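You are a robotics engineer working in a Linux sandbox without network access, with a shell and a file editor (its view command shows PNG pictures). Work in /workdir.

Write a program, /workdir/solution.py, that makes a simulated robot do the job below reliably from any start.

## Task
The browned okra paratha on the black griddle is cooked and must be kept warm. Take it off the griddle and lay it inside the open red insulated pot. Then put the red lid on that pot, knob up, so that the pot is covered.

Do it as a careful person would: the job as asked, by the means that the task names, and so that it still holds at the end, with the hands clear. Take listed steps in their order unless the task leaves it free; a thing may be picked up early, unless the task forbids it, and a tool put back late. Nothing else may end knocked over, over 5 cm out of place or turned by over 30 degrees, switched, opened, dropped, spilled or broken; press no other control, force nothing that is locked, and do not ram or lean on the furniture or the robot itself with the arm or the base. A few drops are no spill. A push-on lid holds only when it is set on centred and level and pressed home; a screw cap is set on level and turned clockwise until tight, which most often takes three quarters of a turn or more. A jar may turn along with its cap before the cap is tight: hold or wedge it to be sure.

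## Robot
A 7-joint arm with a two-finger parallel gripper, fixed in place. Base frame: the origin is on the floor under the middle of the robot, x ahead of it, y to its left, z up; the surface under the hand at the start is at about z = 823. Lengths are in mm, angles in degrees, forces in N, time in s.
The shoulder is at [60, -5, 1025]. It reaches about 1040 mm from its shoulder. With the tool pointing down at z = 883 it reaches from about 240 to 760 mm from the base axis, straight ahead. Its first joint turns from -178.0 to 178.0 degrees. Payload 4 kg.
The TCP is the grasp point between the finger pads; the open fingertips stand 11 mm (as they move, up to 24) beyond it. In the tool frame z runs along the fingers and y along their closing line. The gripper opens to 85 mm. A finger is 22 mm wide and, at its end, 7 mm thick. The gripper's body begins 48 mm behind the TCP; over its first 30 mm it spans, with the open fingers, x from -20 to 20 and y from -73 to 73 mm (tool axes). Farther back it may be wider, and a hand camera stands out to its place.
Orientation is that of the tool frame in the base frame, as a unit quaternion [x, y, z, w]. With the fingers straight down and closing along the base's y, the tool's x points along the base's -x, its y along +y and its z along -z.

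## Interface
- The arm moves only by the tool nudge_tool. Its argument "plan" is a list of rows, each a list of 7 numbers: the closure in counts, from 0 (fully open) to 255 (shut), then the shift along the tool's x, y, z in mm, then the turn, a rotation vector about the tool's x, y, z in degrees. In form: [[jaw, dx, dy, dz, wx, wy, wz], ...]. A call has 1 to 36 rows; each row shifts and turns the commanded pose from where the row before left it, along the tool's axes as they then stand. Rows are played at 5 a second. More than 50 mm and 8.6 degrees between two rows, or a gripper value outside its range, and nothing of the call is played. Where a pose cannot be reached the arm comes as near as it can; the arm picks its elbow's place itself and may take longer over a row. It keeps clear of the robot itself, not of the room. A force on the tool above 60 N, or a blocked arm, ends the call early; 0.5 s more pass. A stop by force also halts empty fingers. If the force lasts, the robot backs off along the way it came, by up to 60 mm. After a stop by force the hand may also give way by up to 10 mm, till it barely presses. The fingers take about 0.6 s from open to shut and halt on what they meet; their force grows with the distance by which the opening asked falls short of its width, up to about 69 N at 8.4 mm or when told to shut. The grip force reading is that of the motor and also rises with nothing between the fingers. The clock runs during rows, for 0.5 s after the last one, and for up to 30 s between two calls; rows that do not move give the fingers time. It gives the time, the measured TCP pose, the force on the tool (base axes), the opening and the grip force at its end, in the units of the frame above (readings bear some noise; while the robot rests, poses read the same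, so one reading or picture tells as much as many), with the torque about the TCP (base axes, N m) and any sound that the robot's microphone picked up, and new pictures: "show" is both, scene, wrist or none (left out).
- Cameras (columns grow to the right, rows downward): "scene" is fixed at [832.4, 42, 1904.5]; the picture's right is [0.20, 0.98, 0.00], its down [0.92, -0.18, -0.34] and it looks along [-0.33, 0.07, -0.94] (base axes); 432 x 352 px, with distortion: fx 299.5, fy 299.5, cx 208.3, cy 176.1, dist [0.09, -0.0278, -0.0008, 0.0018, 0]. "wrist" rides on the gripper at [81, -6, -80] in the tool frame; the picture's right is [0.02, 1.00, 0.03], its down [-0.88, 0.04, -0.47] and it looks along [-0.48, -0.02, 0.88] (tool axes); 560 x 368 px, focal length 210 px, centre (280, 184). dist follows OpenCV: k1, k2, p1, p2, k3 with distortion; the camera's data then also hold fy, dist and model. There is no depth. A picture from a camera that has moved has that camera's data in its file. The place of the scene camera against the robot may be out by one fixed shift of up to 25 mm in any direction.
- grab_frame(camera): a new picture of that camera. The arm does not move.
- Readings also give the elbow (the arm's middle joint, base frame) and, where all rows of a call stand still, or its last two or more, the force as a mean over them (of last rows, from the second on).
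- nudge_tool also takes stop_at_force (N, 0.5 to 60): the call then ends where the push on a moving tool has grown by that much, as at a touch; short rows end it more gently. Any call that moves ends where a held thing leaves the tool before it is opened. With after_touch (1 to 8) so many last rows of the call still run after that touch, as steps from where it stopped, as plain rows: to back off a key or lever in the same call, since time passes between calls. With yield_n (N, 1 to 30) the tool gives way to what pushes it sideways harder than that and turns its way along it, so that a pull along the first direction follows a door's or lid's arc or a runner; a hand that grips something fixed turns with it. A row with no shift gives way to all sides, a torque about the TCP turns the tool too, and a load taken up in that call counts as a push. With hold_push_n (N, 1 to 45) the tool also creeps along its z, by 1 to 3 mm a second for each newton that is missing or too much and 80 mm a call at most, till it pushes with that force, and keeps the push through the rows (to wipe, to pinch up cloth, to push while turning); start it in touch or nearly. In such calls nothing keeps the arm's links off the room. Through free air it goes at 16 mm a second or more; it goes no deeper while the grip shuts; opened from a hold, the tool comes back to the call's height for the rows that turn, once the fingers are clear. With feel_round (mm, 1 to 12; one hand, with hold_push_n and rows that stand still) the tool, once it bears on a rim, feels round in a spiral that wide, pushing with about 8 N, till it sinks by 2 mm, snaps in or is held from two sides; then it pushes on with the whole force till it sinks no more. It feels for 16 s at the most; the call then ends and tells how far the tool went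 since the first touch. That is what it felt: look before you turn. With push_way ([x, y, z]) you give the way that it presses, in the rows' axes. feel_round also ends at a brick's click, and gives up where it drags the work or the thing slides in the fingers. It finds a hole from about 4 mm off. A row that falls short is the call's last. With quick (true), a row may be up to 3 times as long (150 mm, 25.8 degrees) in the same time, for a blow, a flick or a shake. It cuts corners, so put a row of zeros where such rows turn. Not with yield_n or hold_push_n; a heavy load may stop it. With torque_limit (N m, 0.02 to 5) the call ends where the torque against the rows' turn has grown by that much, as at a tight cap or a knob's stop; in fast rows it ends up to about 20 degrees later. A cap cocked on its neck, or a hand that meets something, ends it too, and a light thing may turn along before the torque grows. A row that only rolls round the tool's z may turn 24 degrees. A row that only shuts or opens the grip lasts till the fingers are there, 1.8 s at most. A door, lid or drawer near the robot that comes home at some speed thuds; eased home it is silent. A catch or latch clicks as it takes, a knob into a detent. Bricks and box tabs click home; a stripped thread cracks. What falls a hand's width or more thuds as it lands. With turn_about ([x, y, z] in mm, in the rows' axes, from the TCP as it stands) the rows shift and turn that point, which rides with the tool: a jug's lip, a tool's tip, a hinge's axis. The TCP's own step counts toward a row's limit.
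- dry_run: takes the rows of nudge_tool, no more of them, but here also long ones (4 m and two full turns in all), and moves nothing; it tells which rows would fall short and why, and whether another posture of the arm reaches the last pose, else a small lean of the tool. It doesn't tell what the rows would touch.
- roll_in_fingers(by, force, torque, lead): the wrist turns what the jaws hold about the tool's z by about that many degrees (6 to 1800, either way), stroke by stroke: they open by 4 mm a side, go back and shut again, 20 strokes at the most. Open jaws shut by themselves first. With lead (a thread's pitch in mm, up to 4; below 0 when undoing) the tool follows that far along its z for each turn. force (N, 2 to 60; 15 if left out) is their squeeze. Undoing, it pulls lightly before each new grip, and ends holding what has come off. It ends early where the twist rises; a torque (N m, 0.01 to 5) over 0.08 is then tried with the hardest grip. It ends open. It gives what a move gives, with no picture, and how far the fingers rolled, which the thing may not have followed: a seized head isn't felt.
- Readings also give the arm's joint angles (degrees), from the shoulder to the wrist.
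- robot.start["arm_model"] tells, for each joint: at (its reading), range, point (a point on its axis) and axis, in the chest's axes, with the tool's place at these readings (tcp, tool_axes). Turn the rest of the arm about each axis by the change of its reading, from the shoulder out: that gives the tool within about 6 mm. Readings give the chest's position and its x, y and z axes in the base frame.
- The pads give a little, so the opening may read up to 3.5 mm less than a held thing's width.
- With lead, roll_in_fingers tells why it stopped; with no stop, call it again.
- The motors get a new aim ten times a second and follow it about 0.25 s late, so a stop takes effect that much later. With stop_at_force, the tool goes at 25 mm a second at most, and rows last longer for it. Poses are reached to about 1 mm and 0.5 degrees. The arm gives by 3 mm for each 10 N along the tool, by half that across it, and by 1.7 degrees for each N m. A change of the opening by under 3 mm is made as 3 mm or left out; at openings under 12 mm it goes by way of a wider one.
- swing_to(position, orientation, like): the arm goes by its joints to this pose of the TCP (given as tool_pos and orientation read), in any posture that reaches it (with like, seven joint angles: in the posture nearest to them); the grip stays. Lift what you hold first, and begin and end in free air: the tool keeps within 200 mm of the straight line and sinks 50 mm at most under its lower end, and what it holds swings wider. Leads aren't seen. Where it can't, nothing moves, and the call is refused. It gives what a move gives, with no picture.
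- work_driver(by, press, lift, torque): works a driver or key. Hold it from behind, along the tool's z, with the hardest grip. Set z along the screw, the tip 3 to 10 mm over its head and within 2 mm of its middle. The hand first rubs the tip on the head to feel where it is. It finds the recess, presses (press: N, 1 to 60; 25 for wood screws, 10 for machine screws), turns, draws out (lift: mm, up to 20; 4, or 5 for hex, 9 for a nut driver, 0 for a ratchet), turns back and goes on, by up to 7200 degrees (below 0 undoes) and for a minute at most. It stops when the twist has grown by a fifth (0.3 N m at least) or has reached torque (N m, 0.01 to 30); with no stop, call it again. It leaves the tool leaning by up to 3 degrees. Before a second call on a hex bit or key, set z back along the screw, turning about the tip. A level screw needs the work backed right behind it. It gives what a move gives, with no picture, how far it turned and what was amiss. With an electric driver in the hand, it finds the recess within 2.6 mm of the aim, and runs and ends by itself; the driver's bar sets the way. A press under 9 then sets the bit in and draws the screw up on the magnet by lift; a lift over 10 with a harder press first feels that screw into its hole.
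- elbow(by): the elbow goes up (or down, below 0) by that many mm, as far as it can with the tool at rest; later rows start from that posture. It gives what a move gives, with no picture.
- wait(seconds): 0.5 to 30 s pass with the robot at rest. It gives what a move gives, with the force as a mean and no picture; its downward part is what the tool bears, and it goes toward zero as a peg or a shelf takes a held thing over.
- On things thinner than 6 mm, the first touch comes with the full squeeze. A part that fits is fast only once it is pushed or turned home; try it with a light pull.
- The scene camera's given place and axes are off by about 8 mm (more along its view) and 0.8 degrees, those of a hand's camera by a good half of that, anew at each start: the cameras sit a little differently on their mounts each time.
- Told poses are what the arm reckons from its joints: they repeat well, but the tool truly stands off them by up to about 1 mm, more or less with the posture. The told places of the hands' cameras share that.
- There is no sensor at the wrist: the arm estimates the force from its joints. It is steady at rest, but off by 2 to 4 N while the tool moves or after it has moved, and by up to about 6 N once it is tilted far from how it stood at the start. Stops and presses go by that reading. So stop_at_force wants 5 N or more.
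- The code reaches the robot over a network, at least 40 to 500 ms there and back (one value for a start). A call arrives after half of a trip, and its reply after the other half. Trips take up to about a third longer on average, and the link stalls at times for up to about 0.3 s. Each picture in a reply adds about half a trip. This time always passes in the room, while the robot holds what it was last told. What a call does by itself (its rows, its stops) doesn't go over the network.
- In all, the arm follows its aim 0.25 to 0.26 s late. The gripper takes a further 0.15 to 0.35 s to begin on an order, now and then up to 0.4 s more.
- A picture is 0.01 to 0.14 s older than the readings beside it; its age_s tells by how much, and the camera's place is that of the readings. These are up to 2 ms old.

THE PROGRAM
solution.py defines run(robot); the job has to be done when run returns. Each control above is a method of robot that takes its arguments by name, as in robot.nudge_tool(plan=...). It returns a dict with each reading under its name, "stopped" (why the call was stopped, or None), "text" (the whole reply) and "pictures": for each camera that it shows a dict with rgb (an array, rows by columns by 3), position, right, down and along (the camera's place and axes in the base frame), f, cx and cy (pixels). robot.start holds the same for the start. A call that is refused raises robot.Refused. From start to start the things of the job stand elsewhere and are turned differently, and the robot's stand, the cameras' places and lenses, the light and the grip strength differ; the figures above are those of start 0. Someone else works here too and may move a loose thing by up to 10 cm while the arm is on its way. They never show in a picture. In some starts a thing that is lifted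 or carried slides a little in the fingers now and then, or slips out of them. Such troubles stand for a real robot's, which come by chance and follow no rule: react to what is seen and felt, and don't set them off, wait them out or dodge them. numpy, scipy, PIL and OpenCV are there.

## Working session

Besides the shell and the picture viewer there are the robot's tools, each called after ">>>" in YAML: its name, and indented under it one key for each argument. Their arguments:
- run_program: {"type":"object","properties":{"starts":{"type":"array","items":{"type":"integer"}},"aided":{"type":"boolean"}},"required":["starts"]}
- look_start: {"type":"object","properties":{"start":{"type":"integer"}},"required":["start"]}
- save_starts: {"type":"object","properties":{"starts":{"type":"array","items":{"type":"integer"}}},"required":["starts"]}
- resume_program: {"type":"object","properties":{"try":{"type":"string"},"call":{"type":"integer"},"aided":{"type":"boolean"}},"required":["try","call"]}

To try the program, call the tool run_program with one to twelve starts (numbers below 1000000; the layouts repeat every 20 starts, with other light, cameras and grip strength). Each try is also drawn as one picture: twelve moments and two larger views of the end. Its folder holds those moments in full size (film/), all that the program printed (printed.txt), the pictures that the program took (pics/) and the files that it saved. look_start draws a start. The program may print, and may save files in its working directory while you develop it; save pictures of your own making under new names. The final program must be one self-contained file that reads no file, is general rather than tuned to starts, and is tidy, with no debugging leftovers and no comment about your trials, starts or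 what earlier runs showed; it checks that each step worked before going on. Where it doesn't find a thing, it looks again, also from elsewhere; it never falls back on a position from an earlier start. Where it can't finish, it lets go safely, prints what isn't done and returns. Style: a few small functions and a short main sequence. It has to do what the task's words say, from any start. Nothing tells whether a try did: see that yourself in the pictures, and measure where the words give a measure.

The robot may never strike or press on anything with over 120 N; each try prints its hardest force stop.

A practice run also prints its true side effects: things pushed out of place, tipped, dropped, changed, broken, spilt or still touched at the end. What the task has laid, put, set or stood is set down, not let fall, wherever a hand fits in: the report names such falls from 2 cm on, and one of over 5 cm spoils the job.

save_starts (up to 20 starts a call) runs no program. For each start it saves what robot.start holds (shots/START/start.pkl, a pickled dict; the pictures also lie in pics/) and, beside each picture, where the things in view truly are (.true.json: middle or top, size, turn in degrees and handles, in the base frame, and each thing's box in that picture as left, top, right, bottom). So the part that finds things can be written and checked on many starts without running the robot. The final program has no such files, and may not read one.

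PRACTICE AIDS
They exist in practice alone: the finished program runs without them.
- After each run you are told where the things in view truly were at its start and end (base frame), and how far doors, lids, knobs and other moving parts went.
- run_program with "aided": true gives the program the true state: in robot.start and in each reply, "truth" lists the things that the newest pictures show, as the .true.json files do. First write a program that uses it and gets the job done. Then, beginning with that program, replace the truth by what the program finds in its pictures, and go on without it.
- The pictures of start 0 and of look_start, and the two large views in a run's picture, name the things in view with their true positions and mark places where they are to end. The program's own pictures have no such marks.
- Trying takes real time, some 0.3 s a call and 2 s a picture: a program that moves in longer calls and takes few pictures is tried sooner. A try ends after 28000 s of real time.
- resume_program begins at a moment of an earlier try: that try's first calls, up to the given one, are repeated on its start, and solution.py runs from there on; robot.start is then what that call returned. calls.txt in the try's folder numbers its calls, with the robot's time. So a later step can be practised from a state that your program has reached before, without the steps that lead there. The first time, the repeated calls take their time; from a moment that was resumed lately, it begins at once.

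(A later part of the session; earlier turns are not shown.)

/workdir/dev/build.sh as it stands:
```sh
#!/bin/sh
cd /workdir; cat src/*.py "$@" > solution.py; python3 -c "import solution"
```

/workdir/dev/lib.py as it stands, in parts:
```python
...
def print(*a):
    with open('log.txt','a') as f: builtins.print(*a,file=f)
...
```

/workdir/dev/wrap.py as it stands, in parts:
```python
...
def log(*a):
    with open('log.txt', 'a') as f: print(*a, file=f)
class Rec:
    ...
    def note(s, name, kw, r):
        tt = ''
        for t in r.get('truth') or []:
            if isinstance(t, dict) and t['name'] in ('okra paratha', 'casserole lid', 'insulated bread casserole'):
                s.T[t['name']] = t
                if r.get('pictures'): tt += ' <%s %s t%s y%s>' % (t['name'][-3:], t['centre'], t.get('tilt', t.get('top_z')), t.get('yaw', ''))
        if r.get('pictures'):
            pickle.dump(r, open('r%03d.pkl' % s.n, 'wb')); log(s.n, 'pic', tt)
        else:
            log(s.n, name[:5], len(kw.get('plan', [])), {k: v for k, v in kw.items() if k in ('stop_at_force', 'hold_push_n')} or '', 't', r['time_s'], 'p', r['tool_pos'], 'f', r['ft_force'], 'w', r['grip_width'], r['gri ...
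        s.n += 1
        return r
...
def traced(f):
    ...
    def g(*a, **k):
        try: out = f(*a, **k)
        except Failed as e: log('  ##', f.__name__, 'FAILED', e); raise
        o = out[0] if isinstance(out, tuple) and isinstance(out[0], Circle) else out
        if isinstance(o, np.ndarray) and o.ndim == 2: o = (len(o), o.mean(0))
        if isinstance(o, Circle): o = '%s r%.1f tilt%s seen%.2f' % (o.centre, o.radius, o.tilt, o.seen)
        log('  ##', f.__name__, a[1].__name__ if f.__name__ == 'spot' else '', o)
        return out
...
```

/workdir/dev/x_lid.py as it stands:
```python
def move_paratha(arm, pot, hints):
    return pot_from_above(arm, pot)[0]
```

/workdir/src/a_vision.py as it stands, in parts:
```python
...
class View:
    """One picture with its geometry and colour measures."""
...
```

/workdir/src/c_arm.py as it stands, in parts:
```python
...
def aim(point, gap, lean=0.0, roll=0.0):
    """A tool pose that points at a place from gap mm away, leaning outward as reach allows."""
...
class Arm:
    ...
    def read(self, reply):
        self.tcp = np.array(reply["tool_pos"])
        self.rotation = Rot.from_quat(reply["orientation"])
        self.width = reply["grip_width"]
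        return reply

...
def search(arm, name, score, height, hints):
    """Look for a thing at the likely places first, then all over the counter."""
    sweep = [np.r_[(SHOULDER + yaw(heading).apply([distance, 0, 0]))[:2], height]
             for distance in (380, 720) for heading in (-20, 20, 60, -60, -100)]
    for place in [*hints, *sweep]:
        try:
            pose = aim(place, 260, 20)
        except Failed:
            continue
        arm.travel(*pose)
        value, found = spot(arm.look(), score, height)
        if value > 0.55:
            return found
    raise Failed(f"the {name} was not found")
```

>>> run_program:
  starts: [14,17,18,19,23,27,6,10]
  aided: true

```text
start 14: the program crashed; ended at 7 s after 3 calls; force stops 0; side effects: none; picture: runs/015_start14/film.png
truly, at the start (base frame, mm): okra paratha middle [870.0, -250.0, 957.0]; casserole top [270.0, -384.0, 832.0], turned 83.0 degrees; casserole lid middle [323.0, 70.0, 843.0], turned -82.0 degrees; insulated bread casserole middle [270.0, -384.0, 860.0], turned 83.0 degrees
truly, at the end (base frame, mm): okra paratha middle [870.0, -250.0, 957.0]; casserole top [270.0, -384.0, 832.0], turned 83.0 degrees; casserole lid middle [323.0, 70.0, 843.0], turned -82.0 degrees; insulated bread casserole middle [270.0, -384.0, 860.0], turned 83.0 degrees
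Traceback (most recent call last):
  File "solution.py", line 710, in run
    globals().get('trial', real_run)(Rec(robot))
    ~~~~~~~~~~~~~~~~~~~~~~~~~~~~~~~~^^^^^^^^^^^^
  File "solution.py", line 662, in run
    pot = measure_pot(arm, pot_hints)
  File "solution.py", line 698, in g
    try: out = f(*a, **k)
               ~^^^^^^^^^
  File "solution.py", line 423, in measure_pot
    guess = search(arm, "pot", pot_score, ROUGH_COUNTER + POT_HEIGHT, hints)
  File "solution.py", line 698, in g
    try: out = f(*a, **k)
               ~^^^^^^^^^
  File "solution.py", line 412, in search
    value, found = spot(arm.look(), score, height)
                        ~~~~~~~~^^
  File "solution.py", line 318, in look
    reply = self.read(self.robot.grab_frame(camera="wrist"))
  File "solution.py", line 312, in read
    self.tcp = np.array(reply["tool_pos"])
                        ~~~~~^^^^^^^^^^^^
KeyError: 'tool_pos'

start 17: the program crashed; ended at 11 s after 3 calls; force stops 0; side effects: none; picture: runs/015_start17/film.png
truly, at the start (base frame, mm): okra paratha middle [917.0, -126.0, 959.0]; casserole top [317.0, -173.0, 835.0], turned -6.0 degrees; casserole lid middle [323.0, 105.0, 845.0], turned 96.0 degrees; insulated bread casserole middle [317.0, -173.0, 862.0], turned -6.0 degrees; steel turner middle [560.0, 5.0, 835.0], turned -133.0 degrees; steel flour plate middle [618.0, -337.0, 847.0], turned -90.0 degrees; right burner knob middle [746.0, -133.0, 902.0], turned to 0.0 degrees (shut 0.0, open 170.0)
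truly, at the end (base frame, mm): okra paratha middle [917.0, -126.0, 959.0]; casserole top [317.0, -173.0, 835.0], turned -6.0 degrees; casserole lid middle [323.0, 105.0, 845.0], turned 96.0 degrees; insulated bread casserole middle [317.0, -173.0, 862.0], turned -6.0 degrees; steel turner middle [560.0, 5.0, 835.0], turned -133.0 degrees
truly, parts that move: right burner knob turns from 0 (shut) to 170 (open) degrees: 0 at the start, 0 to 0 on the way, 0 at the end
Traceback (most recent call last):
  File "solution.py", line 710, in run
    globals().get('trial', real_run)(Rec(robot))
    ~~~~~~~~~~~~~~~~~~~~~~~~~~~~~~~~^^^^^^^^^^^^
  File "solution.py", line 662, in run
    pot = measure_pot(arm, pot_hints)
  File "solution.py", line 698, in g
    try: out = f(*a, **k)
               ~^^^^^^^^^
  File "solution.py", line 423, in measure_pot
    guess = search(arm, "pot", pot_score, ROUGH_COUNTER + POT_HEIGHT, hints)
  File "solution.py", line 698, in g
    try: out = f(*a, **k)
               ~^^^^^^^^^
  File "solution.py", line 412, in search
    value, found = spot(arm.look(), score, height)
                        ~~~~~~~~^^
  File "solution.py", line 318, in look
    reply = self.read(self.robot.grab_frame(camera="wrist"))
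  File "solution.py", line 312, in read
    self.tcp = np.array(reply["tool_pos"])
                        ~~~~~^^^^^^^^^^^^
KeyError: 'tool_pos'

start 18: the program crashed; ended at 11 s after 3 calls; force stops 0; side effects: none; picture: runs/015_start18/film.png
truly, at the start (base frame, mm): okra paratha middle [914.0, -95.0, 959.0]; casserole top [316.0, -278.0, 834.0], turned -42.0 degrees; casserole lid middle [341.0, 117.0, 845.0], turned -84.0 degrees; insulated bread casserole middle [316.0, -278.0, 862.0], turned -42.0 degrees; steel turner middle [549.0, 27.0, 834.0], turned -138.0 degrees; right burner knob middle [743.0, -96.0, 901.0], turned to 0.0 degrees (shut 0.0, open 170.0); steel flour plate middle [608.0, -296.0, 847.0], turned -92.0 degrees
truly, at the end (base frame, mm): okra paratha middle [914.0, -95.0, 959.0]; casserole top [316.0, -278.0, 834.0], turned -42.0 degrees; casserole lid middle [341.0, 117.0, 845.0], turned -84.0 degrees; insulated bread casserole middle [316.0, -278.0, 862.0], turned -42.0 degrees; steel turner middle [549.0, 27.0, 834.0], turned -138.0 degrees
truly, parts that move: right burner knob turns from 0 (shut) to 170 (open) degrees: 0 at the start, 0 to 0 on the way, 0 at the end
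Traceback (most recent call last):
  File "solution.py", line 710, in run
    globals().get('trial', real_run)(Rec(robot))
    ~~~~~~~~~~~~~~~~~~~~~~~~~~~~~~~~^^^^^^^^^^^^
  File "solution.py", line 662, in run
    pot = measure_pot(arm, pot_hints)
  File "solution.py", line 698, in g
    try: out = f(*a, **k)
               ~^^^^^^^^^
  File "solution.py", line 423, in measure_pot
    guess = search(arm, "pot", pot_score, ROUGH_COUNTER + POT_HEIGHT, hints)
  File "solution.py", line 698, in g
    try: out = f(*a, **k)
               ~^^^^^^^^^
  File "solution.py", line 412, in search
    value, found = spot(arm.look(), score, height)
                        ~~~~~~~~^^
  File "solution.py", line 318, in look
    reply = self.read(self.robot.grab_frame(camera="wrist"))
  File "solution.py", line 312, in read
    self.tcp = np.array(reply["tool_pos"])
                        ~~~~~^^^^^^^^^^^^
KeyError: 'tool_pos'

start 19: the program crashed; ended at 10 s after 3 calls; force stops 0; side effects: none; picture: runs/015_start19/film.png
truly, at the start (base frame, mm): okra paratha middle [879.0, -178.0, 951.0]; casserole top [281.0, -273.0, 826.0], turned 101.0 degrees; casserole lid middle [319.0, 325.0, 837.0], turned -87.0 degrees; insulated bread casserole middle [281.0, -273.0, 854.0], turned 101.0 degrees
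truly, at the end (base frame, mm): okra paratha middle [879.0, -178.0, 951.0]; casserole top [281.0, -273.0, 826.0], turned 101.0 degrees; casserole lid middle [319.0, 325.0, 837.0], turned -87.0 degrees; insulated bread casserole middle [281.0, -273.0, 854.0], turned 101.0 degrees; steel turner middle [444.0, -37.0, 826.0], turned -50.0 degrees
Traceback (most recent call last):
  File "solution.py", line 710, in run
    globals().get('trial', real_run)(Rec(robot))
    ~~~~~~~~~~~~~~~~~~~~~~~~~~~~~~~~^^^^^^^^^^^^
  File "solution.py", line 662, in run
    pot = measure_pot(arm, pot_hints)
  File "solution.py", line 698, in g
    try: out = f(*a, **k)
               ~^^^^^^^^^
  File "solution.py", line 423, in measure_pot
    guess = search(arm, "pot", pot_score, ROUGH_COUNTER + POT_HEIGHT, hints)
  File "solution.py", line 698, in g
    try: out = f(*a, **k)
               ~^^^^^^^^^
  File "solution.py", line 412, in search
    value, found = spot(arm.look(), score, height)
                        ~~~~~~~~^^
  File "solution.py", line 318, in look
    reply = self.read(self.robot.grab_frame(camera="wrist"))
  File "solution.py", line 312, in read
    self.tcp = np.array(reply["tool_pos"])
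                        ~~~~~^^^^^^^^^^^^
KeyError: 'tool_pos'

start 23: the program crashed; ended at 10 s after 3 calls; force stops 0; side effects: none; picture: runs/015_start23/film.png
truly, at the start (base frame, mm): okra paratha middle [917.0, -50.0, 958.0]; casserole top [330.0, -80.0, 833.0], turned -63.0 degrees; casserole lid middle [273.0, 324.0, 844.0], turned -172.0 degrees; insulated bread casserole middle [330.0, -80.0, 861.0], turned -63.0 degrees
truly, at the end (base frame, mm): okra paratha middle [917.0, -50.0, 958.0]; casserole top [330.0, -80.0, 833.0], turned -63.0 degrees; casserole lid middle [273.0, 324.0, 844.0], turned -172.0 degrees; insulated bread casserole middle [330.0, -80.0, 861.0], turned -63.0 degrees; steel turner middle [523.0, 68.0, 833.0], turned -87.0 degrees
truly, parts that move: left burner knob turns from 0 (shut) to 170 (open) degrees: 0 at the start, 0 to 0 on the way, 0 at the end; lighter plunger slides from 0 (shut) to 14 (open) mm: -0 at the start, -0 to -0 on the way, -0 at the end
Traceback (most recent call last):
  File "solution.py", line 710, in run
    globals().get('trial', real_run)(Rec(robot))
    ~~~~~~~~~~~~~~~~~~~~~~~~~~~~~~~~^^^^^^^^^^^^
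  File "solution.py", line 662, in run
    pot = measure_pot(arm, pot_hints)
  File "solution.py", line 698, in g
    try: out = f(*a, **k)
               ~^^^^^^^^^
  File "solution.py", line 423, in measure_pot
    guess = search(arm, "pot", pot_score, ROUGH_COUNTER + POT_HEIGHT, hints)
  File "solution.py", line 698, in g
    try: out = f(*a, **k)
               ~^^^^^^^^^
  File "solution.py", line 412, in search
    value, found = spot(arm.look(), score, height)
                        ~~~~~~~~^^
  File "solution.py", line 318, in look
    reply = self.read(self.robot.grab_frame(camera="wrist"))
  File "solution.py", line 312, in read
    self.tcp = np.array(reply["tool_pos"])
                        ~~~~~^^^^^^^^^^^^
KeyError: 'tool_pos'

start 27: the program crashed; ended at 12 s after 3 calls; force stops 0; side effects: none; picture: runs/015_start27/film.png
truly, at the start (base frame, mm): okra paratha middle [891.0, -124.0, 950.0]; casserole top [289.0, -175.0, 826.0], turned 107.0 degrees; casserole lid middle [272.0, 344.0, 836.0], turned -94.0 degrees; insulated bread casserole middle [289.0, -175.0, 853.0], turned 107.0 degrees; left burner knob middle [704.0, 186.0, 893.0], turned to 0.0 degrees (shut 0.0, open 170.0); lighter plunger middle [521.0, 376.0, 829.0], slid to -0.0 (shut 0.0, open 14.0); steel turner middle [479.0, 14.0, 826.0], turned -85.0 degrees; gas lighter middle [515.0, 484.0, 829.0], turned -87.0 degrees
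truly, at the end (base frame, mm): okra paratha middle [891.0, -124.0, 950.0]; casserole top [289.0, -175.0, 826.0], turned 107.0 degrees; casserole lid middle [272.0, 344.0, 836.0], turned -94.0 degrees; insulated bread casserole middle [289.0, -175.0, 853.0], turned 107.0 degrees; steel turner middle [479.0, 14.0, 826.0], turned -85.0 degrees
truly, parts that move: left burner knob turns from 0 (shut) to 170 (open) degrees: 0 at the start, 0 to 0 on the way, 0 at the end; lighter plunger slides from 0 (shut) to 14 (open) mm: -0 at the start, -0 to -0 on the way, -0 at the end
Traceback (most recent call last):
  File "solution.py", line 710, in run
    globals().get('trial', real_run)(Rec(robot))
    ~~~~~~~~~~~~~~~~~~~~~~~~~~~~~~~~^^^^^^^^^^^^
  File "solution.py", line 662, in run
    pot = measure_pot(arm, pot_hints)
  File "solution.py", line 698, in g
    try: out = f(*a, **k)
               ~^^^^^^^^^
  File "solution.py", line 423, in measure_pot
    guess = search(arm, "pot", pot_score, ROUGH_COUNTER + POT_HEIGHT, hints)
  File "solution.py", line 698, in g
    try: out = f(*a, **k)
               ~^^^^^^^^^
  File "solution.py", line 412, in search
    value, found = spot(arm.look(), score, height)
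                        ~~~~~~~~^^
  File "solution.py", line 318, in look
    reply = self.read(self.robot.grab_frame(camera="wrist"))
  File "solution.py", line 312, in read
    self.tcp = np.array(reply["tool_pos"])
                        ~~~~~^^^^^^^^^^^^
KeyError: 'tool_pos'

start 6: the program crashed; ended at 12 s after 3 calls; force stops 0; side effects: none; picture: runs/015_start6/film.png
truly, at the start (base frame, mm): okra paratha middle [887.0, -194.0, 954.0]; casserole top [285.0, -261.0, 829.0], turned 178.0 degrees; casserole lid middle [273.0, 88.0, 840.0], turned -90.0 degrees; insulated bread casserole middle [285.0, -261.0, 857.0], turned 178.0 degrees; steel turner middle [520.0, -49.0, 829.0], turned -138.0 degrees
truly, at the end (base frame, mm): okra paratha middle [887.0, -194.0, 954.0]; casserole top [285.0, -261.0, 829.0], turned 178.0 degrees; casserole lid middle [273.0, 88.0, 840.0], turned -90.0 degrees; insulated bread casserole middle [285.0, -261.0, 857.0], turned 178.0 degrees; steel turner middle [520.0, -49.0, 829.0], turned -138.0 degrees
truly, parts that move: left burner knob turns from 0 (shut) to 170 (open) degrees: 0 at the start, 0 to 0 on the way, 0 at the end; right burner knob turns from 0 (shut) to 170 (open) degrees: 0 at the start, 0 to 0 on the way, 0 at the end
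Traceback (most recent call last):
  File "solution.py", line 710, in run
    globals().get('trial', real_run)(Rec(robot))
    ~~~~~~~~~~~~~~~~~~~~~~~~~~~~~~~~^^^^^^^^^^^^
  File "solution.py", line 662, in run
    pot = measure_pot(arm, pot_hints)
  File "solution.py", line 698, in g
    try: out = f(*a, **k)
               ~^^^^^^^^^
  File "solution.py", line 423, in measure_pot
    guess = search(arm, "pot", pot_score, ROUGH_COUNTER + POT_HEIGHT, hints)
  File "solution.py", line 698, in g
    try: out = f(*a, **k)
               ~^^^^^^^^^
  File "solution.py", line 412, in search
    value, found = spot(arm.look(), score, height)
                        ~~~~~~~~^^
  File "solution.py", line 318, in look
    reply = self.read(self.robot.grab_frame(camera="wrist"))
  File "solution.py", line 312, in read
    self.tcp = np.array(reply["tool_pos"])
                        ~~~~~^^^^^^^^^^^^
KeyError: 'tool_pos'

start 10: the program crashed; ended at 11 s after 3 calls; force stops 0; side effects: none; picture: runs/015_start10/film.png
truly, at the start (base frame, mm): okra paratha middle [916.0, -126.0, 949.0]; casserole top [348.0, -133.0, 825.0], turned -90.0 degrees; casserole lid middle [327.0, 119.0, 835.0], turned -163.0 degrees; insulated bread casserole middle [348.0, -133.0, 852.0], turned -90.0 degrees; steel flour plate middle [628.0, -352.0, 838.0], turned -88.0 degrees; steel turner middle [513.0, 51.0, 825.0], turned -89.0 degrees; right burner knob middle [746.0, -141.0, 892.0], turned to 0.0 degrees (shut 0.0, open 170.0)
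truly, at the end (base frame, mm): okra paratha middle [916.0, -126.0, 949.0]; casserole top [348.0, -133.0, 825.0], turned -90.0 degrees; casserole lid middle [327.0, 119.0, 835.0], turned -163.0 degrees; insulated bread casserole middle [348.0, -133.0, 852.0], turned -90.0 degrees; steel turner middle [513.0, 51.0, 825.0], turned -89.0 degrees
truly, parts that move: right burner knob turns from 0 (shut) to 170 (open) degrees: 0 at the start, 0 to 0 on the way, 0 at the end
Traceback (most recent call last):
  File "solution.py", line 710, in run
    globals().get('trial', real_run)(Rec(robot))
    ~~~~~~~~~~~~~~~~~~~~~~~~~~~~~~~~^^^^^^^^^^^^
  File "solution.py", line 662, in run
    pot = measure_pot(arm, pot_hints)
  File "solution.py", line 698, in g
    try: out = f(*a, **k)
               ~^^^^^^^^^
  File "solution.py", line 423, in measure_pot
    guess = search(arm, "pot", pot_score, ROUGH_COUNTER + POT_HEIGHT, hints)
  File "solution.py", line 698, in g
    try: out = f(*a, **k)
               ~^^^^^^^^^
  File "solution.py", line 412, in search
    value, found = spot(arm.look(), score, height)
                        ~~~~~~~~^^
  File "solution.py", line 318, in look
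    reply = self.read(self.robot.grab_frame(camera="wrist"))
  File "solution.py", line 312, in read
    self.tcp = np.array(reply["tool_pos"])
                        ~~~~~^^^^^^^^^^^^
KeyError: 'tool_pos'
```

```bash
cd /workdir; python3 - <<'E'
s=open('src/c_arm.py').read()
s=s.replace('''        reply = self.read(self.robot.grab_frame(camera="wrist"))
        view = View(reply["pictures"]["wrist"], self.camera)
''','''        view = View(self.robot.grab_frame(camera="wrist")["pictures"]["wrist"], self.camera)
''')
open('src/c_arm.py','w').write(s)
s=open('dev/wrap.py').read()
s=s.replace("        tt = ''\n","        tt = ''\n        if 'tool_pos' in r: s.last = r\n").replace("pickle.dump(r, ","pickle.dump({**s.last, **r}, ")
s=s.replace("    globals().get('trial', real_run)(Rec(robot))","    try: globals().get('trial', real_run)(Rec(robot))\n    except Exception as e: log(traceback.format_exc()); print('CRASH', repr(e))")
open('dev/wrap.py','w').write(s)
E
rm -rf runs/015_*; dev/build.sh dev/wrap.py dev/x_lid.py
```

```text
(no output)
```

>>> run_program:
  starts: [14,17]
  aided: true

```text
start 14: the program ran to its end; ended at 61 s after 51 calls; force stops 0; side effects: none; picture: runs/016_start14/film.png
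truly, at the start (base frame, mm): okra paratha middle [870.0, -250.0, 957.0]; casserole top [270.0, -384.0, 832.0], turned 83.0 degrees; casserole lid middle [323.0, 70.0, 843.0], turned -82.0 degrees; insulated bread casserole middle [270.0, -384.0, 860.0], turned 83.0 degrees
truly, at the end (base frame, mm): okra paratha middle [870.0, -250.0, 957.0]; casserole lid middle [271.0, -385.0, 906.0], turned -140.0 degrees; insulated bread casserole middle [271.0, -384.0, 860.0], turned 83.0 degrees; steel flour plate middle [555.0, -437.0, 845.0], turned -95.0 degrees; steel turner middle [539.0, -63.0, 832.0], turned -142.0 degrees; wooden rolling pin middle [649.0, -531.0, 845.0], turned -132.0 degrees
truly, parts that move: lighter plunger slides from 0 (shut) to 14 (open) mm: -0 at the start, -0 to -0 on the way, -0 at the end; left burner knob turns from 0 (shut) to 170 (open) degrees: 0 at the start, 0 to 0 on the way, 0 at the end; right burner knob turns from 0 (shut) to 170 (open) degrees: 0 at the start, 0 to 0 on the way, 0 at the end
Done: the paratha is in the pot and the lid is on.

start 17: the program ran to its end; ended at 68 s after 47 calls; force stops 0; side effects: none; picture: runs/016_start17/film.png
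truly, at the start (base frame, mm): okra paratha middle [917.0, -126.0, 959.0]; casserole top [317.0, -173.0, 835.0], turned -6.0 degrees; casserole lid middle [323.0, 105.0, 845.0], turned 96.0 degrees; insulated bread casserole middle [317.0, -173.0, 862.0], turned -6.0 degrees; steel turner middle [560.0, 5.0, 835.0], turned -133.0 degrees; steel flour plate middle [618.0, -337.0, 847.0], turned -90.0 degrees; right burner knob middle [746.0, -133.0, 902.0], turned to 0.0 degrees (shut 0.0, open 170.0)
truly, at the end (base frame, mm): okra paratha middle [917.0, -126.0, 959.0]; casserole lid middle [318.0, -174.0, 908.0], turned 40.0 degrees; insulated bread casserole middle [317.0, -173.0, 862.0], turned -6.0 degrees; steel turner middle [560.0, 5.0, 835.0], turned -133.0 degrees; steel flour plate middle [618.0, -337.0, 847.0], turned -90.0 degrees; right burner knob middle [746.0, -133.0, 902.0], turned to 0.0 degrees (shut 0.0, open 170.0)
truly, parts that move: right burner knob turns from 0 (shut) to 170 (open) degrees: 0 at the start, 0 to 0 on the way, 0 at the end; lighter plunger slides from 0 (shut) to 14 (open) mm: -0 at the start, -0 to -0 on the way, -0 at the end; left burner knob turns from 0 (shut) to 170 (open) degrees: 0 at the start, 0 to 0 on the way, 0 at the end
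Done: the paratha is in the pot and the lid is on.
```

```bash
cd /workdir; cut -c1-190 runs/016_start14/log.txt
```

```text
0 pic  <tha [870.0, -250.0, 957.0] t962.0 y> <lid [323.0, 70.0, 843.0] t0 y-82.0> <ole [270.0, -384.0, 860.0] t0 y83.0>
  ## spot pot_score (np.float32(0.8072917), array([ 254., -404.,  894.]))
  ## spot griddle_score (np.float32(0.98046875), array([ 870., -264.,  953.]))
  ## spot lid_score (np.float32(0.8971733), array([302.,  56., 832.]))
1 swing 0  t 6.2 p [259.6, -346.6, 1175.1] f [-1.3, 0.6, -0.2] w 85.2 0.0 j [-65  -3  -4  89   0  74   0]  
2 nudge 2  t 7.2 p [215.6, -323.2, 1138.7] f [-0.2, -0.3, -0.6] w 85.2 0.1 j [-62  -9   2 101   0  68   0]  
3 pic  <tha [870.0, -250.0, 957.0] t962.0 y> <lid [323.0, 70.0, 843.0] t0 y-82.0> <ole [270.0, -384.0, 860.0] t0 y83.0>
  ## spot pot_score (np.float32(0.9244792), array([ 270., -384.,  894.]))
  ## search  [ 270. -384.  894.]
4 nudge 2  t 8.3 p [240.0, -330.3, 1062.4] f [-2.0, 0.8, 0.6] w 85.2 0.0 j [-60  -4   1 111   1  54  -1]  
5 pic  <tha [870.0, -250.0, 957.0] t962.0 y> <lid [323.0, 70.0, 843.0] t0 y-82.0> <ole [270.0, -384.0, 860.0] t0 y83.0>
6 nudge 11  t 11.2 p [270.4, -383.6, 1094.7] f [-0.6, 0.1, 0.0] w 85.2 0.1 j [-61  17   0  78   0  85  80]  
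7 pic  <tha [870.0, -250.0, 957.0] t962.0 y> <lid [323.0, 70.0, 843.0] t0 y-82.0> <ole [270.0, -384.0, 860.0] t0 y83.0>
8 nudge 3  t 12.5 p [269.3, -384.6, 1003.4] f [-0.5, -0.6, 0.2] w 85.2 0.0 j [-63  20  -2  90   1  70  79]  
9 pic  <tha [870.0, -250.0, 957.0] t962.0 y> <lid [323.0, 70.0, 843.0] t0 y-82.0> <ole [270.0, -384.0, 860.0] t0 y83.0>
10 nudge 20  t 17.3 p [269.3, -383.8, 1004.3] f [0.5, 0.0, 1.0] w 85.2 0.0 j [-39  21  32  92 -12  71 -69]  
11 pic  <tha [870.0, -250.0, 957.0] t962.0 y> <lid [323.0, 70.0, 843.0] t0 y-82.0> <ole [270.0, -384.0, 860.0] t0 y83.0>
12 nudge 2  t 18.6 p [269.7, -384.7, 1094.4] f [-1.0, -1.0, -0.5] w 85.2 0.1 j [-39  18  33  78 -10  87 -70]  
13 pic  <tha [870.0, -250.0, 957.0] t962.0 y> <lid [323.0, 70.0, 843.0] t0 y-82.0> <ole [270.0, -384.0, 860.0] t0 y83.0>
14 nudge 10  t 21.3 p [269.8, -383.8, 1043.9] f [-0.1, -0.3, 0.5] w 85.2 0.1 j [-49  18  18  86  -6  77   6]  
15 pic  <tha [870.0, -250.0, 957.0] t962.0 y> <lid [323.0, 70.0, 843.0] t0 y-82.0> <ole [270.0, -384.0, 860.0] t0 y83.0>
  ## measure_pot  [ 270.9 -384.1  893.3] r115.1 tilt[0. 0.] seen0.90
16 nudge 1  t 22.3 p [271.5, -383.5, 1043.5] f [-0.2, -0.1, -0.7] w 85.2 0.0 j [-49  18  18  85  -6  77   6]  
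17 pic  <tha [870.0, -250.0, 957.0] t962.0 y> <lid [323.0, 70.0, 843.0] t0 y-82.0> <ole [270.0, -384.0, 860.0] t0 y83.0>
  ## pot_from_above  [ 270.8 -383.9  893.3] r115.1 tilt[0. 0.] seen0.93
18 nudge 14  t 25.8 p [214.9, 35.4, 1076.7] f [1.1, 0.4, -1.6] w 85.2 0.1 j [ -9 -39  -4 126  -9  74  20]  
19 pic  <tha [870.0, -250.0, 957.0] t962.0 y> <lid [323.0, 70.0, 843.0] t0 y-82.0> <ole [270.0, -384.0, 860.0] t0 y83.0>
  ## spot lid_score (np.float32(0.98361325), array([322. ,  64. , 831.3]))
  ## search  [322.   64.  831.3]
20 nudge 3  t 27.1 p [322.8, 64.2, 1091.6] f [0.1, -1.1, -1.1] w 85.2 0.1 j [-11  -5 -22 102  -2  83   3]  
21 pic  <tha [870.0, -250.0, 957.0] t962.0 y> <lid [323.0, 70.0, 843.0] t0 y-82.0> <ole [270.0, -384.0, 860.0] t0 y83.0>
22 nudge 3  t 28.4 p [321.4, 64.2, 990.8] f [1.3, -0.5, 0.1] w 85.2 0.0 j [-10  -1 -23 118   0  62   1]  
23 pic  <tha [870.0, -250.0, 957.0] t962.0 y> <lid [323.0, 70.0, 843.0] t0 y-82.0> <ole [270.0, -384.0, 860.0] t0 y83.0>
  ## fit_lid  [323.7  68.8 829.5] r120.2 tilt[0.4 1. ] seen0.93
  ## fit_lid  [322.9  69.1 830.1] r120.1 tilt[0. 0.] seen0.92
  ## find_lid  [322.9  69.1 830.1] r120.1 tilt[0. 0.] seen0.92
24 nudge 2  t 29.5 p [323.7, 69.2, 930.4] f [0.1, -0.3, 0.4] w 85.2 0.0 j [ -8   6 -24 125   3  50  -3]  
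25 pic  <tha [870.0, -250.0, 957.0] t962.0 y> <lid [323.0, 70.0, 843.0] t0 y-82.0> <ole [270.0, -384.0, 860.0] t0 y83.0>
  ## spot lid_score (np.float32(0.90249896), array([326. ,  72. , 830.1]))
  ## fit_lid  [323.   69.3 830.6] r120.1 tilt[0. 0.] seen0.72
  ## fit_lid  [323.   69.3 830.6] r120.1 tilt[0. 0.] seen0.72
26 nudge 1  t 31.0 p [323.3, 69.7, 893.6] f [-0.1, -0.3, 0.4] w 50.4 0.0 j [ -6  10 -23 130   6  41  -6]  
27 pic  <tha [870.0, -250.0, 957.0] t962.0 y> <lid [383.0, 69.0, 843.0] t0 y-82.0> <ole [270.0, -384.0, 860.0] t0 y83.0>
  ## spot lid_score (np.float32(0.81155264), array([374. ,  64. , 830.6]))
  ## fit_lid  [382.7  68.4 830.7] r120.1 tilt[0. 0.] seen0.50
  ## fit_lid  [382.7  68.4 830.7] r120.1 tilt[0. 0.] seen0.50
28 nudge 2  t 32.6 p [382.3, 68.2, 930.9] f [0.3, -0.2, -0.8] w 85.2 0.0 j [ -6  13 -22 116   6  52  -6]  
29 pic  <tha [870.0, -250.0, 957.0] t962.0 y> <lid [383.0, 69.0, 843.0] t0 y-82.0> <ole [270.0, -384.0, 860.0] t0 y83.0>
  ## spot lid_score (np.float32(0.8992216), array([390. ,  68. , 830.7]))
  ## fit_lid  [383.1  68.3 830.4] r120.1 tilt[0. 0.] seen0.70
  ## fit_lid  [383.1  68.3 830.4] r120.1 tilt[0. 0.] seen0.70
30 nudge 1  t 34.1 p [383.1, 68.0, 893.5] f [-0.3, -1.1, 0.0] w 50.4 0.0 j [ -7  17 -23 120  10  44 -10]  
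31 pic  <tha [870.0, -250.0, 957.0] t962.0 y> <lid [383.0, 69.0, 843.0] t0 y-82.0> <ole [270.0, -384.0, 860.0] t0 y83.0>
  ## spot lid_score (np.float32(0.8288911), array([390. ,  68. , 830.4]))
  ## fit_lid  [383.1  68.1 830.7] r120.1 tilt[0. 0.] seen0.53
  ## fit_lid  [383.1  68.1 830.7] r120.1 tilt[0. 0.] seen0.53
32 nudge 1 {'stop_at_force': 10} t 36.2 p [383.4, 68.8, 858.5] f [0.2, -0.9, 0.0] w 50.4 0.0 j [ -4  21 -21 123  13  37 -13]  
33 pic  <tha [870.0, -250.0, 957.0] t962.0 y> <lid [383.0, 69.0, 843.0] t0 y-82.0> <ole [270.0, -384.0, 860.0] t0 y83.0>
  ## spot lid_score (np.float32(0.7923252), array([390. ,  68. , 830.7]))
  ## fit_lid  [382.6  68.1 831.2] r120.1 tilt[0. 0.] seen0.47
  ## fit_lid  [382.6  68.1 831.2] r120.1 tilt[0. 0.] seen0.47
34 nudge 1  t 38.5 p [384.2, 68.3, 860.1] f [0.3, -0.6, 5.0] w 27.6 58.2 j [ -5  21 -21 123  12  37 -13]  
  ## grasp_lid  [382.6  68.1 831.2] r120.1 tilt[0. 0.] seen0.47
35 nudge 7  t 40.5 p [384.1, 68.8, 956.4] f [0.0, -0.2, -2.1] w 27.6 58.1 j [ -9  11 -24 114   5  56  -6]  
36 pic  <tha [870.0, -250.0, 957.0] t962.0 y> <lid [384.0, 69.0, 939.0] t0 y-82.0> <ole [270.0, -384.0, 860.0] t0 y83.0>
  ## fit_lid  [383.8  68.2 927.1] r120.1 tilt[-0.1 -0.1] seen0.50
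37 nudge 26  t 46.4 p [271.6, -385.6, 958.0] f [-0.1, -0.5, -2.7] w 27.6 58.4 j [-56  22   8  96  -4  62   4]  
38 pic  <tha [870.0, -250.0, 957.0] t962.0 y> <lid [272.0, -386.0, 941.0] t0 y-155.0> <ole [270.0, -384.0, 860.0] t0 y83.0>
  ## fit_lid  [ 271.6 -384.8  928.9] r120.1 tilt[-0.1 -0.3] seen0.45
39 nudge 1  t 47.3 p [271.2, -384.6, 938.1] f [0.4, 0.3, -1.1] w 27.6 57.6 j [-55  24   8  98  -4  59   3]  
40 pic  <tha [870.0, -250.0, 957.0] t962.0 y> <lid [271.0, -385.0, 921.0] t0 y-156.0> <ole [270.0, -384.0, 860.0] t0 y83.0>
  ## fit_lid  [ 270.7 -383.8  909. ] r120.1 tilt[-0.2  0.3] seen0.49
41 nudge 19 {'stop_at_force': 6} t 49.9 p [271.5, -384.8, 930.1] f [-1.1, -0.5, 0.5] w 27.6 58.6 j [-56  24   8  98  -4  58   4] stopped in row 10: the force on the tool changed by as much a
42 pic  <tha [870.0, -250.0, 957.0] t962.0 y> <lid [271.0, -385.0, 913.0] t0 y-156.0> <ole [270.0, -384.0, 860.0] t0 y83.0>
  ## fit_lid  [ 271.3 -384.2  901.3] r120.1 tilt[-0.1  0.1] seen0.49
  ## is_seated  False
43 nudge 8 {'hold_push_n': 5} t 52.2 p [271.0, -384.6, 929.8] f [0.3, -0.9, 2.0] w 27.6 57.3 j [-57  24   6  98  -3  58  11]  
44 pic  <tha [870.0, -250.0, 957.0] t962.0 y> <lid [271.0, -385.0, 913.0] t1 y-148.0> <ole [270.0, -383.0, 860.0] t0 y83.0>
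  ## fit_lid  [ 270.5 -384.   900.8] r120.1 tilt[0.3 0.2] seen0.49
  ## is_seated  False
45 nudge 8 {'hold_push_n': 5} t 54.5 p [271.3, -384.5, 923.1] f [-1.3, -0.3, 3.2] w 27.6 57.9 j [-58  25   4  99  -2  56  18]  
46 pic  <tha [870.0, -250.0, 957.0] t962.0 y> <lid [271.0, -385.0, 906.0] t0 y-140.0> <ole [271.0, -384.0, 860.0] t0 y83.0>
  ## fit_lid  [ 271.  -384.5  894. ] r120.1 tilt[-0.1 -0. ] seen0.51
  ## is_seated  True
  ## seat_lid  [ 271.  -384.5  894. ] r120.1 tilt[-0.1 -0. ] seen0.51
47 nudge 1  t 56.6 p [271.4, -384.5, 923.2] f [-0.4, -1.1, 0.1] w 50.1 0.1 j [-58  25   4  99  -2  56  18]  
48 nudge 8  t 58.8 p [272.1, -384.4, 1078.6] f [-1.4, 0.0, -0.3] w 50.1 0.1 j [-54  10   8  90  -2  70   2]  
49 nudge 1  t 59.9 p [272.3, -384.6, 1077.8] f [-1.6, 0.4, -0.5] w 85.2 0.1 j [-54  10   8  90  -2  70   2]  
50 nudge 2  t 60.9 p [271.1, -384.7, 1013.9] f [0.3, -0.6, -0.3] w 85.2 0.0 j [-55  19   9  89  -4  72   4]  
51 pic  <tha [870.0, -250.0, 957.0] t962.0 y> <lid [271.0, -385.0, 906.0] t0 y-140.0> <ole [271.0, -384.0, 860.0] t0 y83.0>
  ## fit_lid  [ 270.7 -384.6  892.5] r120.1 tilt[-0.1 -0.1] seen0.84
  ## is_seated  True
  ## cover_pot  None
```

```bash
cd /workdir; python3 - <<'E'
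s=open('src/c_arm.py').read()
s=s.replace("aim(place, 260, 20)","aim(place, 260, 10)")
open('src/c_arm.py','w').write(s)
s=open('dev/wrap.py').read()
s=s.replace("        if isinstance(o, np.ndarray) and o.ndim == 2: o = (len(o), o.mean(0))\n","        if isinstance(o, np.ndarray) and o.ndim == 2: o = '%d %s' % (len(o), o.mean(0))\n        if f.__name__ == 'spot': o = '%.2f %s' % o\n")
s=s.replace("(t['name'][-3:], t['centre'],","(t['name'][-3:], np.int32(t['centre']),")
open('dev/wrap.py','w').write(s)
E
dev/build.sh dev/wrap.py
```

```text
(no output)
```

>>> run_program:
  starts: [100,101,102,103,104,105,106,107,108,109]
  aided: true

```text
start 100: the program ran to its end; ended at 128 s after 76 calls; force stops 0; side effects: none; picture: runs/017_start100/film.png
truly, at the start (base frame, mm): okra paratha middle [911.0, 172.0, 955.0]; casserole top [334.0, 68.0, 831.0], turned 9.0 degrees; casserole lid middle [314.0, 431.0, 841.0], turned -72.0 degrees; insulated bread casserole middle [334.0, 68.0, 858.0], turned 9.0 degrees; steel flour plate middle [631.0, -64.0, 843.0], turned -86.0 degrees; wooden rolling pin middle [740.0, -141.0, 843.0], turned -123.0 degrees; teaspoon middle [621.0, -407.0, 830.0], turned 3.0 degrees
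truly, at the end (base frame, mm): casserole lid middle [334.0, 69.0, 904.0], turned -109.0 degrees; insulated bread casserole middle [334.0, 69.0, 858.0], turned 8.0 degrees; steel turner middle [491.0, 351.0, 831.0], turned -88.0 degrees; steel flour plate middle [631.0, -64.0, 843.0], turned -86.0 degrees; right burner knob middle [741.0, 151.0, 897.0], turned to 0.0 degrees (shut 0.0, open 170.0)
truly, parts that move: right burner knob turns from 0 (shut) to 170 (open) degrees: 0 at the start, 0 to 0 on the way, 0 at the end; left burner knob turns from 0 (shut) to 170 (open) degrees: 0 at the start, 0 to 0 on the way, 0 at the end; lighter plunger slides from 0 (shut) to 14 (open) mm: -0 at the start, -0 to -0 on the way, -0 at the end
Done: the paratha is in the pot and the lid is on.

start 101: the program ran to its end; ended at 104 s after 71 calls; force stops 0; side effects: none; picture: runs/017_start101/film.png
truly, at the start (base frame, mm): okra paratha middle [916.0, 148.0, 951.0]; casserole top [301.0, -13.0, 826.0], turned -91.0 degrees; casserole lid middle [334.0, 386.0, 837.0], turned 82.0 degrees; insulated bread casserole middle [301.0, -13.0, 854.0], turned -91.0 degrees; steel flour plate middle [617.0, -63.0, 839.0], turned -91.0 degrees
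truly, at the end (base frame, mm): casserole lid middle [302.0, -12.0, 900.0], turned 24.0 degrees; steel flour plate middle [617.0, -63.0, 839.0], turned -91.0 degrees; steel turner middle [518.0, 319.0, 826.0], turned -87.0 degrees
truly, parts that move: right burner knob turns from 0 (shut) to 170 (open) degrees: 0 at the start, 0 to 0 on the way, 0 at the end; left burner knob turns from 0 (shut) to 170 (open) degrees: 0 at the start, 0 to 0 on the way, 0 at the end; lighter plunger slides from 0 (shut) to 14 (open) mm: -0 at the start, -0 to -0 on the way, -0 at the end
Done: the paratha is in the pot and the lid is on.

start 102: the program ran to its end; ended at 100 s after 67 calls; force stops 0; side effects: none; picture: runs/017_start102/film.png
truly, at the start (base frame, mm): okra paratha middle [883.0, -154.0, 951.0]; casserole top [297.0, -327.0, 826.0], turned -117.0 degrees; casserole lid middle [304.0, 161.0, 837.0], turned -75.0 degrees; insulated bread casserole middle [297.0, -327.0, 854.0], turned -117.0 degrees; steel flour plate middle [586.0, -368.0, 839.0], turned -90.0 degrees; steel turner middle [479.0, 5.0, 826.0], turned -88.0 degrees
truly, at the end (base frame, mm): casserole lid middle [299.0, -328.0, 900.0], turned -162.0 degrees; steel flour plate middle [586.0, -368.0, 839.0], turned -90.0 degrees; steel turner middle [479.0, 5.0, 826.0], turned -88.0 degrees; wooden rolling pin middle [689.0, -453.0, 839.0], turned -127.0 degrees
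truly, parts that move: right burner knob turns from 0 (shut) to 170 (open) degrees: 0 at the start, 0 to 0 on the way, 0 at the end; left burner knob turns from 0 (shut) to 170 (open) degrees: 0 at the start, 0 to 0 on the way, 0 at the end; lighter plunger slides from 0 (shut) to 14 (open) mm: -0 at the start, -0 to -0 on the way, -0 at the end
Done: the paratha is in the pot and the lid is on.

start 103: the program ran to its end; ended at 93 s after 71 calls; force stops 0; side effects: none; picture: runs/017_start103/film.png
truly, at the start (base frame, mm): okra paratha middle [917.0, -50.0, 958.0]; casserole top [330.0, -80.0, 833.0], turned -63.0 degrees; casserole lid middle [273.0, 324.0, 844.0], turned -172.0 degrees; insulated bread casserole middle [330.0, -80.0, 861.0], turned -63.0 degrees; steel turner middle [523.0, 68.0, 833.0], turned -87.0 degrees
truly, at the end (base frame, mm): casserole lid middle [332.0, -80.0, 907.0], turned 115.0 degrees; steel turner middle [523.0, 68.0, 833.0], turned -87.0 degrees; steel flour plate middle [637.0, -287.0, 846.0], turned -85.0 degrees; right burner knob middle [747.0, -72.0, 900.0], turned to 0.0 degrees (shut 0.0, open 170.0)
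truly, parts that move: right burner knob turns from 0 (shut) to 170 (open) degrees: 0 at the start, 0 to 0 on the way, 0 at the end; left burner knob turns from 0 (shut) to 170 (open) degrees: 0 at the start, 0 to 0 on the way, 0 at the end; lighter plunger slides from 0 (shut) to 14 (open) mm: -0 at the start, -0 to -0 on the way, -0 at the end
Done: the paratha is in the pot and the lid is on.

start 104: the program ran to its end; ended at 120 s after 77 calls; force stops 0; side effects: none; picture: runs/017_start104/film.png
truly, at the start (base frame, mm): okra paratha middle [888.0, -147.0, 957.0]; casserole top [333.0, -289.0, 833.0], turned -14.0 degrees; casserole lid middle [313.0, 112.0, 843.0], turned -95.0 degrees; insulated bread casserole middle [333.0, -289.0, 860.0], turned -14.0 degrees; steel turner middle [489.0, 29.0, 833.0], turned -86.0 degrees; right burner knob middle [717.0, -157.0, 899.0], turned to 0.0 degrees (shut 0.0, open 170.0)
truly, at the end (base frame, mm): casserole lid middle [333.0, -290.0, 906.0], turned -158.0 degrees; insulated bread casserole middle [333.0, -290.0, 860.0], turned -18.0 degrees; steel flour plate middle [592.0, -363.0, 845.0], turned -90.0 degrees; steel turner middle [489.0, 29.0, 833.0], turned -86.0 degrees; right burner knob middle [717.0, -157.0, 899.0], turned to 0.0 degrees (shut 0.0, open 170.0); wooden rolling pin middle [695.0, -447.0, 845.0], turned -127.0 degrees
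truly, parts that move: right burner knob turns from 0 (shut) to 170 (open) degrees: 0 at the start, 0 to 0 on the way, 0 at the end; left burner knob turns from 0 (shut) to 170 (open) degrees: 0 at the start, 0 to 0 on the way, 0 at the end; lighter plunger slides from 0 (shut) to 14 (open) mm: -0 at the start, -0 to -0 on the way, -0 at the end
Done: the paratha is in the pot and the lid is on.

start 105: the program ran to its end; ended at 124 s after 79 calls; force stops 0; side effects: none; picture: runs/017_start105/film.png
truly, at the start (base frame, mm): okra paratha middle [443.0, -822.0, 948.0]; casserole top [77.0, -401.0, 823.0], turned -122.0 degrees; casserole lid middle [279.0, -194.0, 834.0], turned 116.0 degrees; insulated bread casserole middle [77.0, -401.0, 851.0], turned -122.0 degrees
truly, at the end (base frame, mm): casserole lid middle [76.0, -401.0, 897.0], turned 81.0 degrees; steel turner middle [302.0, -411.0, 823.0], turned -138.0 degrees; steel flour plate middle [88.0, -734.0, 836.0], turned -140.0 degrees; right burner knob middle [326.0, -697.0, 890.0], turned to 0.0 degrees (shut 0.0, open 170.0)
truly, parts that move: lighter plunger slides from 0 (shut) to 14 (open) mm: -0 at the start, -0 to -0 on the way, -0 at the end; right burner knob turns from 0 (shut) to 170 (open) degrees: 0 at the start, 0 to 0 on the way, 0 at the end; left burner knob turns from 0 (shut) to 170 (open) degrees: 0 at the start, 0 to 0 on the way, 0 at the end
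Done: the paratha is in the pot and the lid is on.

start 106: the program ran to its end; ended at 112 s after 71 calls; force stops 0; side effects: none; picture: runs/017_start106/film.png
truly, at the start (base frame, mm): okra paratha middle [887.0, -194.0, 954.0]; casserole top [285.0, -261.0, 829.0], turned 178.0 degrees; casserole lid middle [273.0, 88.0, 840.0], turned -90.0 degrees; insulated bread casserole middle [285.0, -261.0, 857.0], turned 178.0 degrees; left burner knob middle [722.0, 128.0, 896.0], turned to 0.0 degrees (shut 0.0, open 170.0); lighter plunger middle [552.0, 330.0, 832.0], slid to -0.0 (shut 0.0, open 14.0); steel turner middle [520.0, -49.0, 829.0], turned -138.0 degrees; gas lighter middle [554.0, 438.0, 832.0], turned -91.0 degrees
truly, at the end (base frame, mm): casserole lid middle [285.0, -260.0, 903.0], turned -161.0 degrees; steel turner middle [520.0, -49.0, 829.0], turned -138.0 degrees; steel flour plate middle [586.0, -403.0, 842.0], turned -91.0 degrees
truly, parts that move: left burner knob turns from 0 (shut) to 170 (open) degrees: 0 at the start, 0 to 0 on the way, 0 at the end; lighter plunger slides from 0 (shut) to 14 (open) mm: -0 at the start, -0 to -0 on the way, -0 at the end; right burner knob turns from 0 (shut) to 170 (open) degrees: 0 at the start, 0 to 0 on the way, 0 at the end
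Done: the paratha is in the pot and the lid is on.

start 107: the program ran to its end; ended at 120 s after 73 calls; force stops 0; side effects: none; picture: runs/017_start107/film.png
truly, at the start (base frame, mm): okra paratha middle [891.0, -124.0, 950.0]; casserole top [289.0, -175.0, 826.0], turned 107.0 degrees; casserole lid middle [272.0, 344.0, 836.0], turned -94.0 degrees; insulated bread casserole middle [289.0, -175.0, 853.0], turned 107.0 degrees; steel turner middle [479.0, 14.0, 826.0], turned -85.0 degrees
truly, at the end (base frame, mm): casserole lid middle [289.0, -175.0, 899.0], turned 178.0 degrees; insulated bread casserole middle [289.0, -175.0, 853.0], turned 107.0 degrees; steel turner middle [479.0, 14.0, 826.0], turned -85.0 degrees; steel flour plate middle [605.0, -353.0, 839.0], turned -87.0 degrees; right burner knob middle [721.0, -141.0, 893.0], turned to 0.0 degrees (shut 0.0, open 170.0)
truly, parts that move: right burner knob turns from 0 (shut) to 170 (open) degrees: 0 at the start, 0 to 0 on the way, 0 at the end; left burner knob turns from 0 (shut) to 170 (open) degrees: 0 at the start, 0 to 0 on the way, 0 at the end; lighter plunger slides from 0 (shut) to 14 (open) mm: -0 at the start, -0 to -0 on the way, -0 at the end
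Done: the paratha is in the pot and the lid is on.

start 108: the program ran to its end; ended at 106 s after 72 calls; force stops 0; side effects: none; picture: runs/017_start108/film.png
truly, at the start (base frame, mm): okra paratha middle [899.0, -147.0, 944.0]; casserole top [285.0, -339.0, 819.0], turned -84.0 degrees; casserole lid middle [291.0, -13.0, 829.0], turned -84.0 degrees; insulated bread casserole middle [285.0, -339.0, 847.0], turned -84.0 degrees; steel turner middle [501.0, 26.0, 819.0], turned -87.0 degrees
truly, at the end (base frame, mm): casserole lid middle [286.0, -340.0, 893.0], turned -129.0 degrees; insulated bread casserole middle [285.0, -339.0, 847.0], turned -84.0 degrees; steel flour plate middle [603.0, -363.0, 832.0], turned -90.0 degrees; steel turner middle [501.0, 26.0, 819.0], turned -87.0 degrees
truly, parts that move: left burner knob turns from 0 (shut) to 170 (open) degrees: 0 at the start, 0 to 0 on the way, 0 at the end; lighter plunger slides from 0 (shut) to 14 (open) mm: -0 at the start, -0 to -0 on the way, -0 at the end; right burner knob turns from 0 (shut) to 170 (open) degrees: 0 at the start, 0 to 0 on the way, 0 at the end
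Done: the paratha is in the pot and the lid is on.

start 109: the program ran to its end; ended at 115 s after 67 calls; force stops 0; side effects: none; picture: runs/017_start109/film.png
truly, at the start (base frame, mm): okra paratha middle [920.0, -98.0, 962.0]; casserole top [339.0, -253.0, 837.0], turned -2.0 degrees; casserole lid middle [295.0, 259.0, 848.0], turned -162.0 degrees; insulated bread casserole middle [339.0, -253.0, 865.0], turned -2.0 degrees; lighter plunger middle [564.0, 412.0, 840.0], slid to -0.0 (shut 0.0, open 14.0); steel turner middle [532.0, 93.0, 837.0], turned -87.0 degrees; gas lighter middle [561.0, 520.0, 840.0], turned -89.0 degrees; left burner knob middle [742.0, 217.0, 904.0], turned to 0.0 degrees (shut 0.0, open 170.0)
truly, at the end (base frame, mm): casserole lid middle [338.0, -253.0, 911.0], turned 107.0 degrees; steel flour plate middle [628.0, -319.0, 850.0], turned -89.0 degrees; steel turner middle [532.0, 93.0, 837.0], turned -87.0 degrees
truly, parts that move: lighter plunger slides from 0 (shut) to 14 (open) mm: -0 at the start, -0 to -0 on the way, -0 at the end; left burner knob turns from 0 (shut) to 170 (open) degrees: 0 at the start, 0 to 0 on the way, 0 at the end; right burner knob turns from 0 (shut) to 170 (open) degrees: 0 at the start, 0 to 0 on the way, 0 at the end
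Done: the paratha is in the pot and the lid is on.
```

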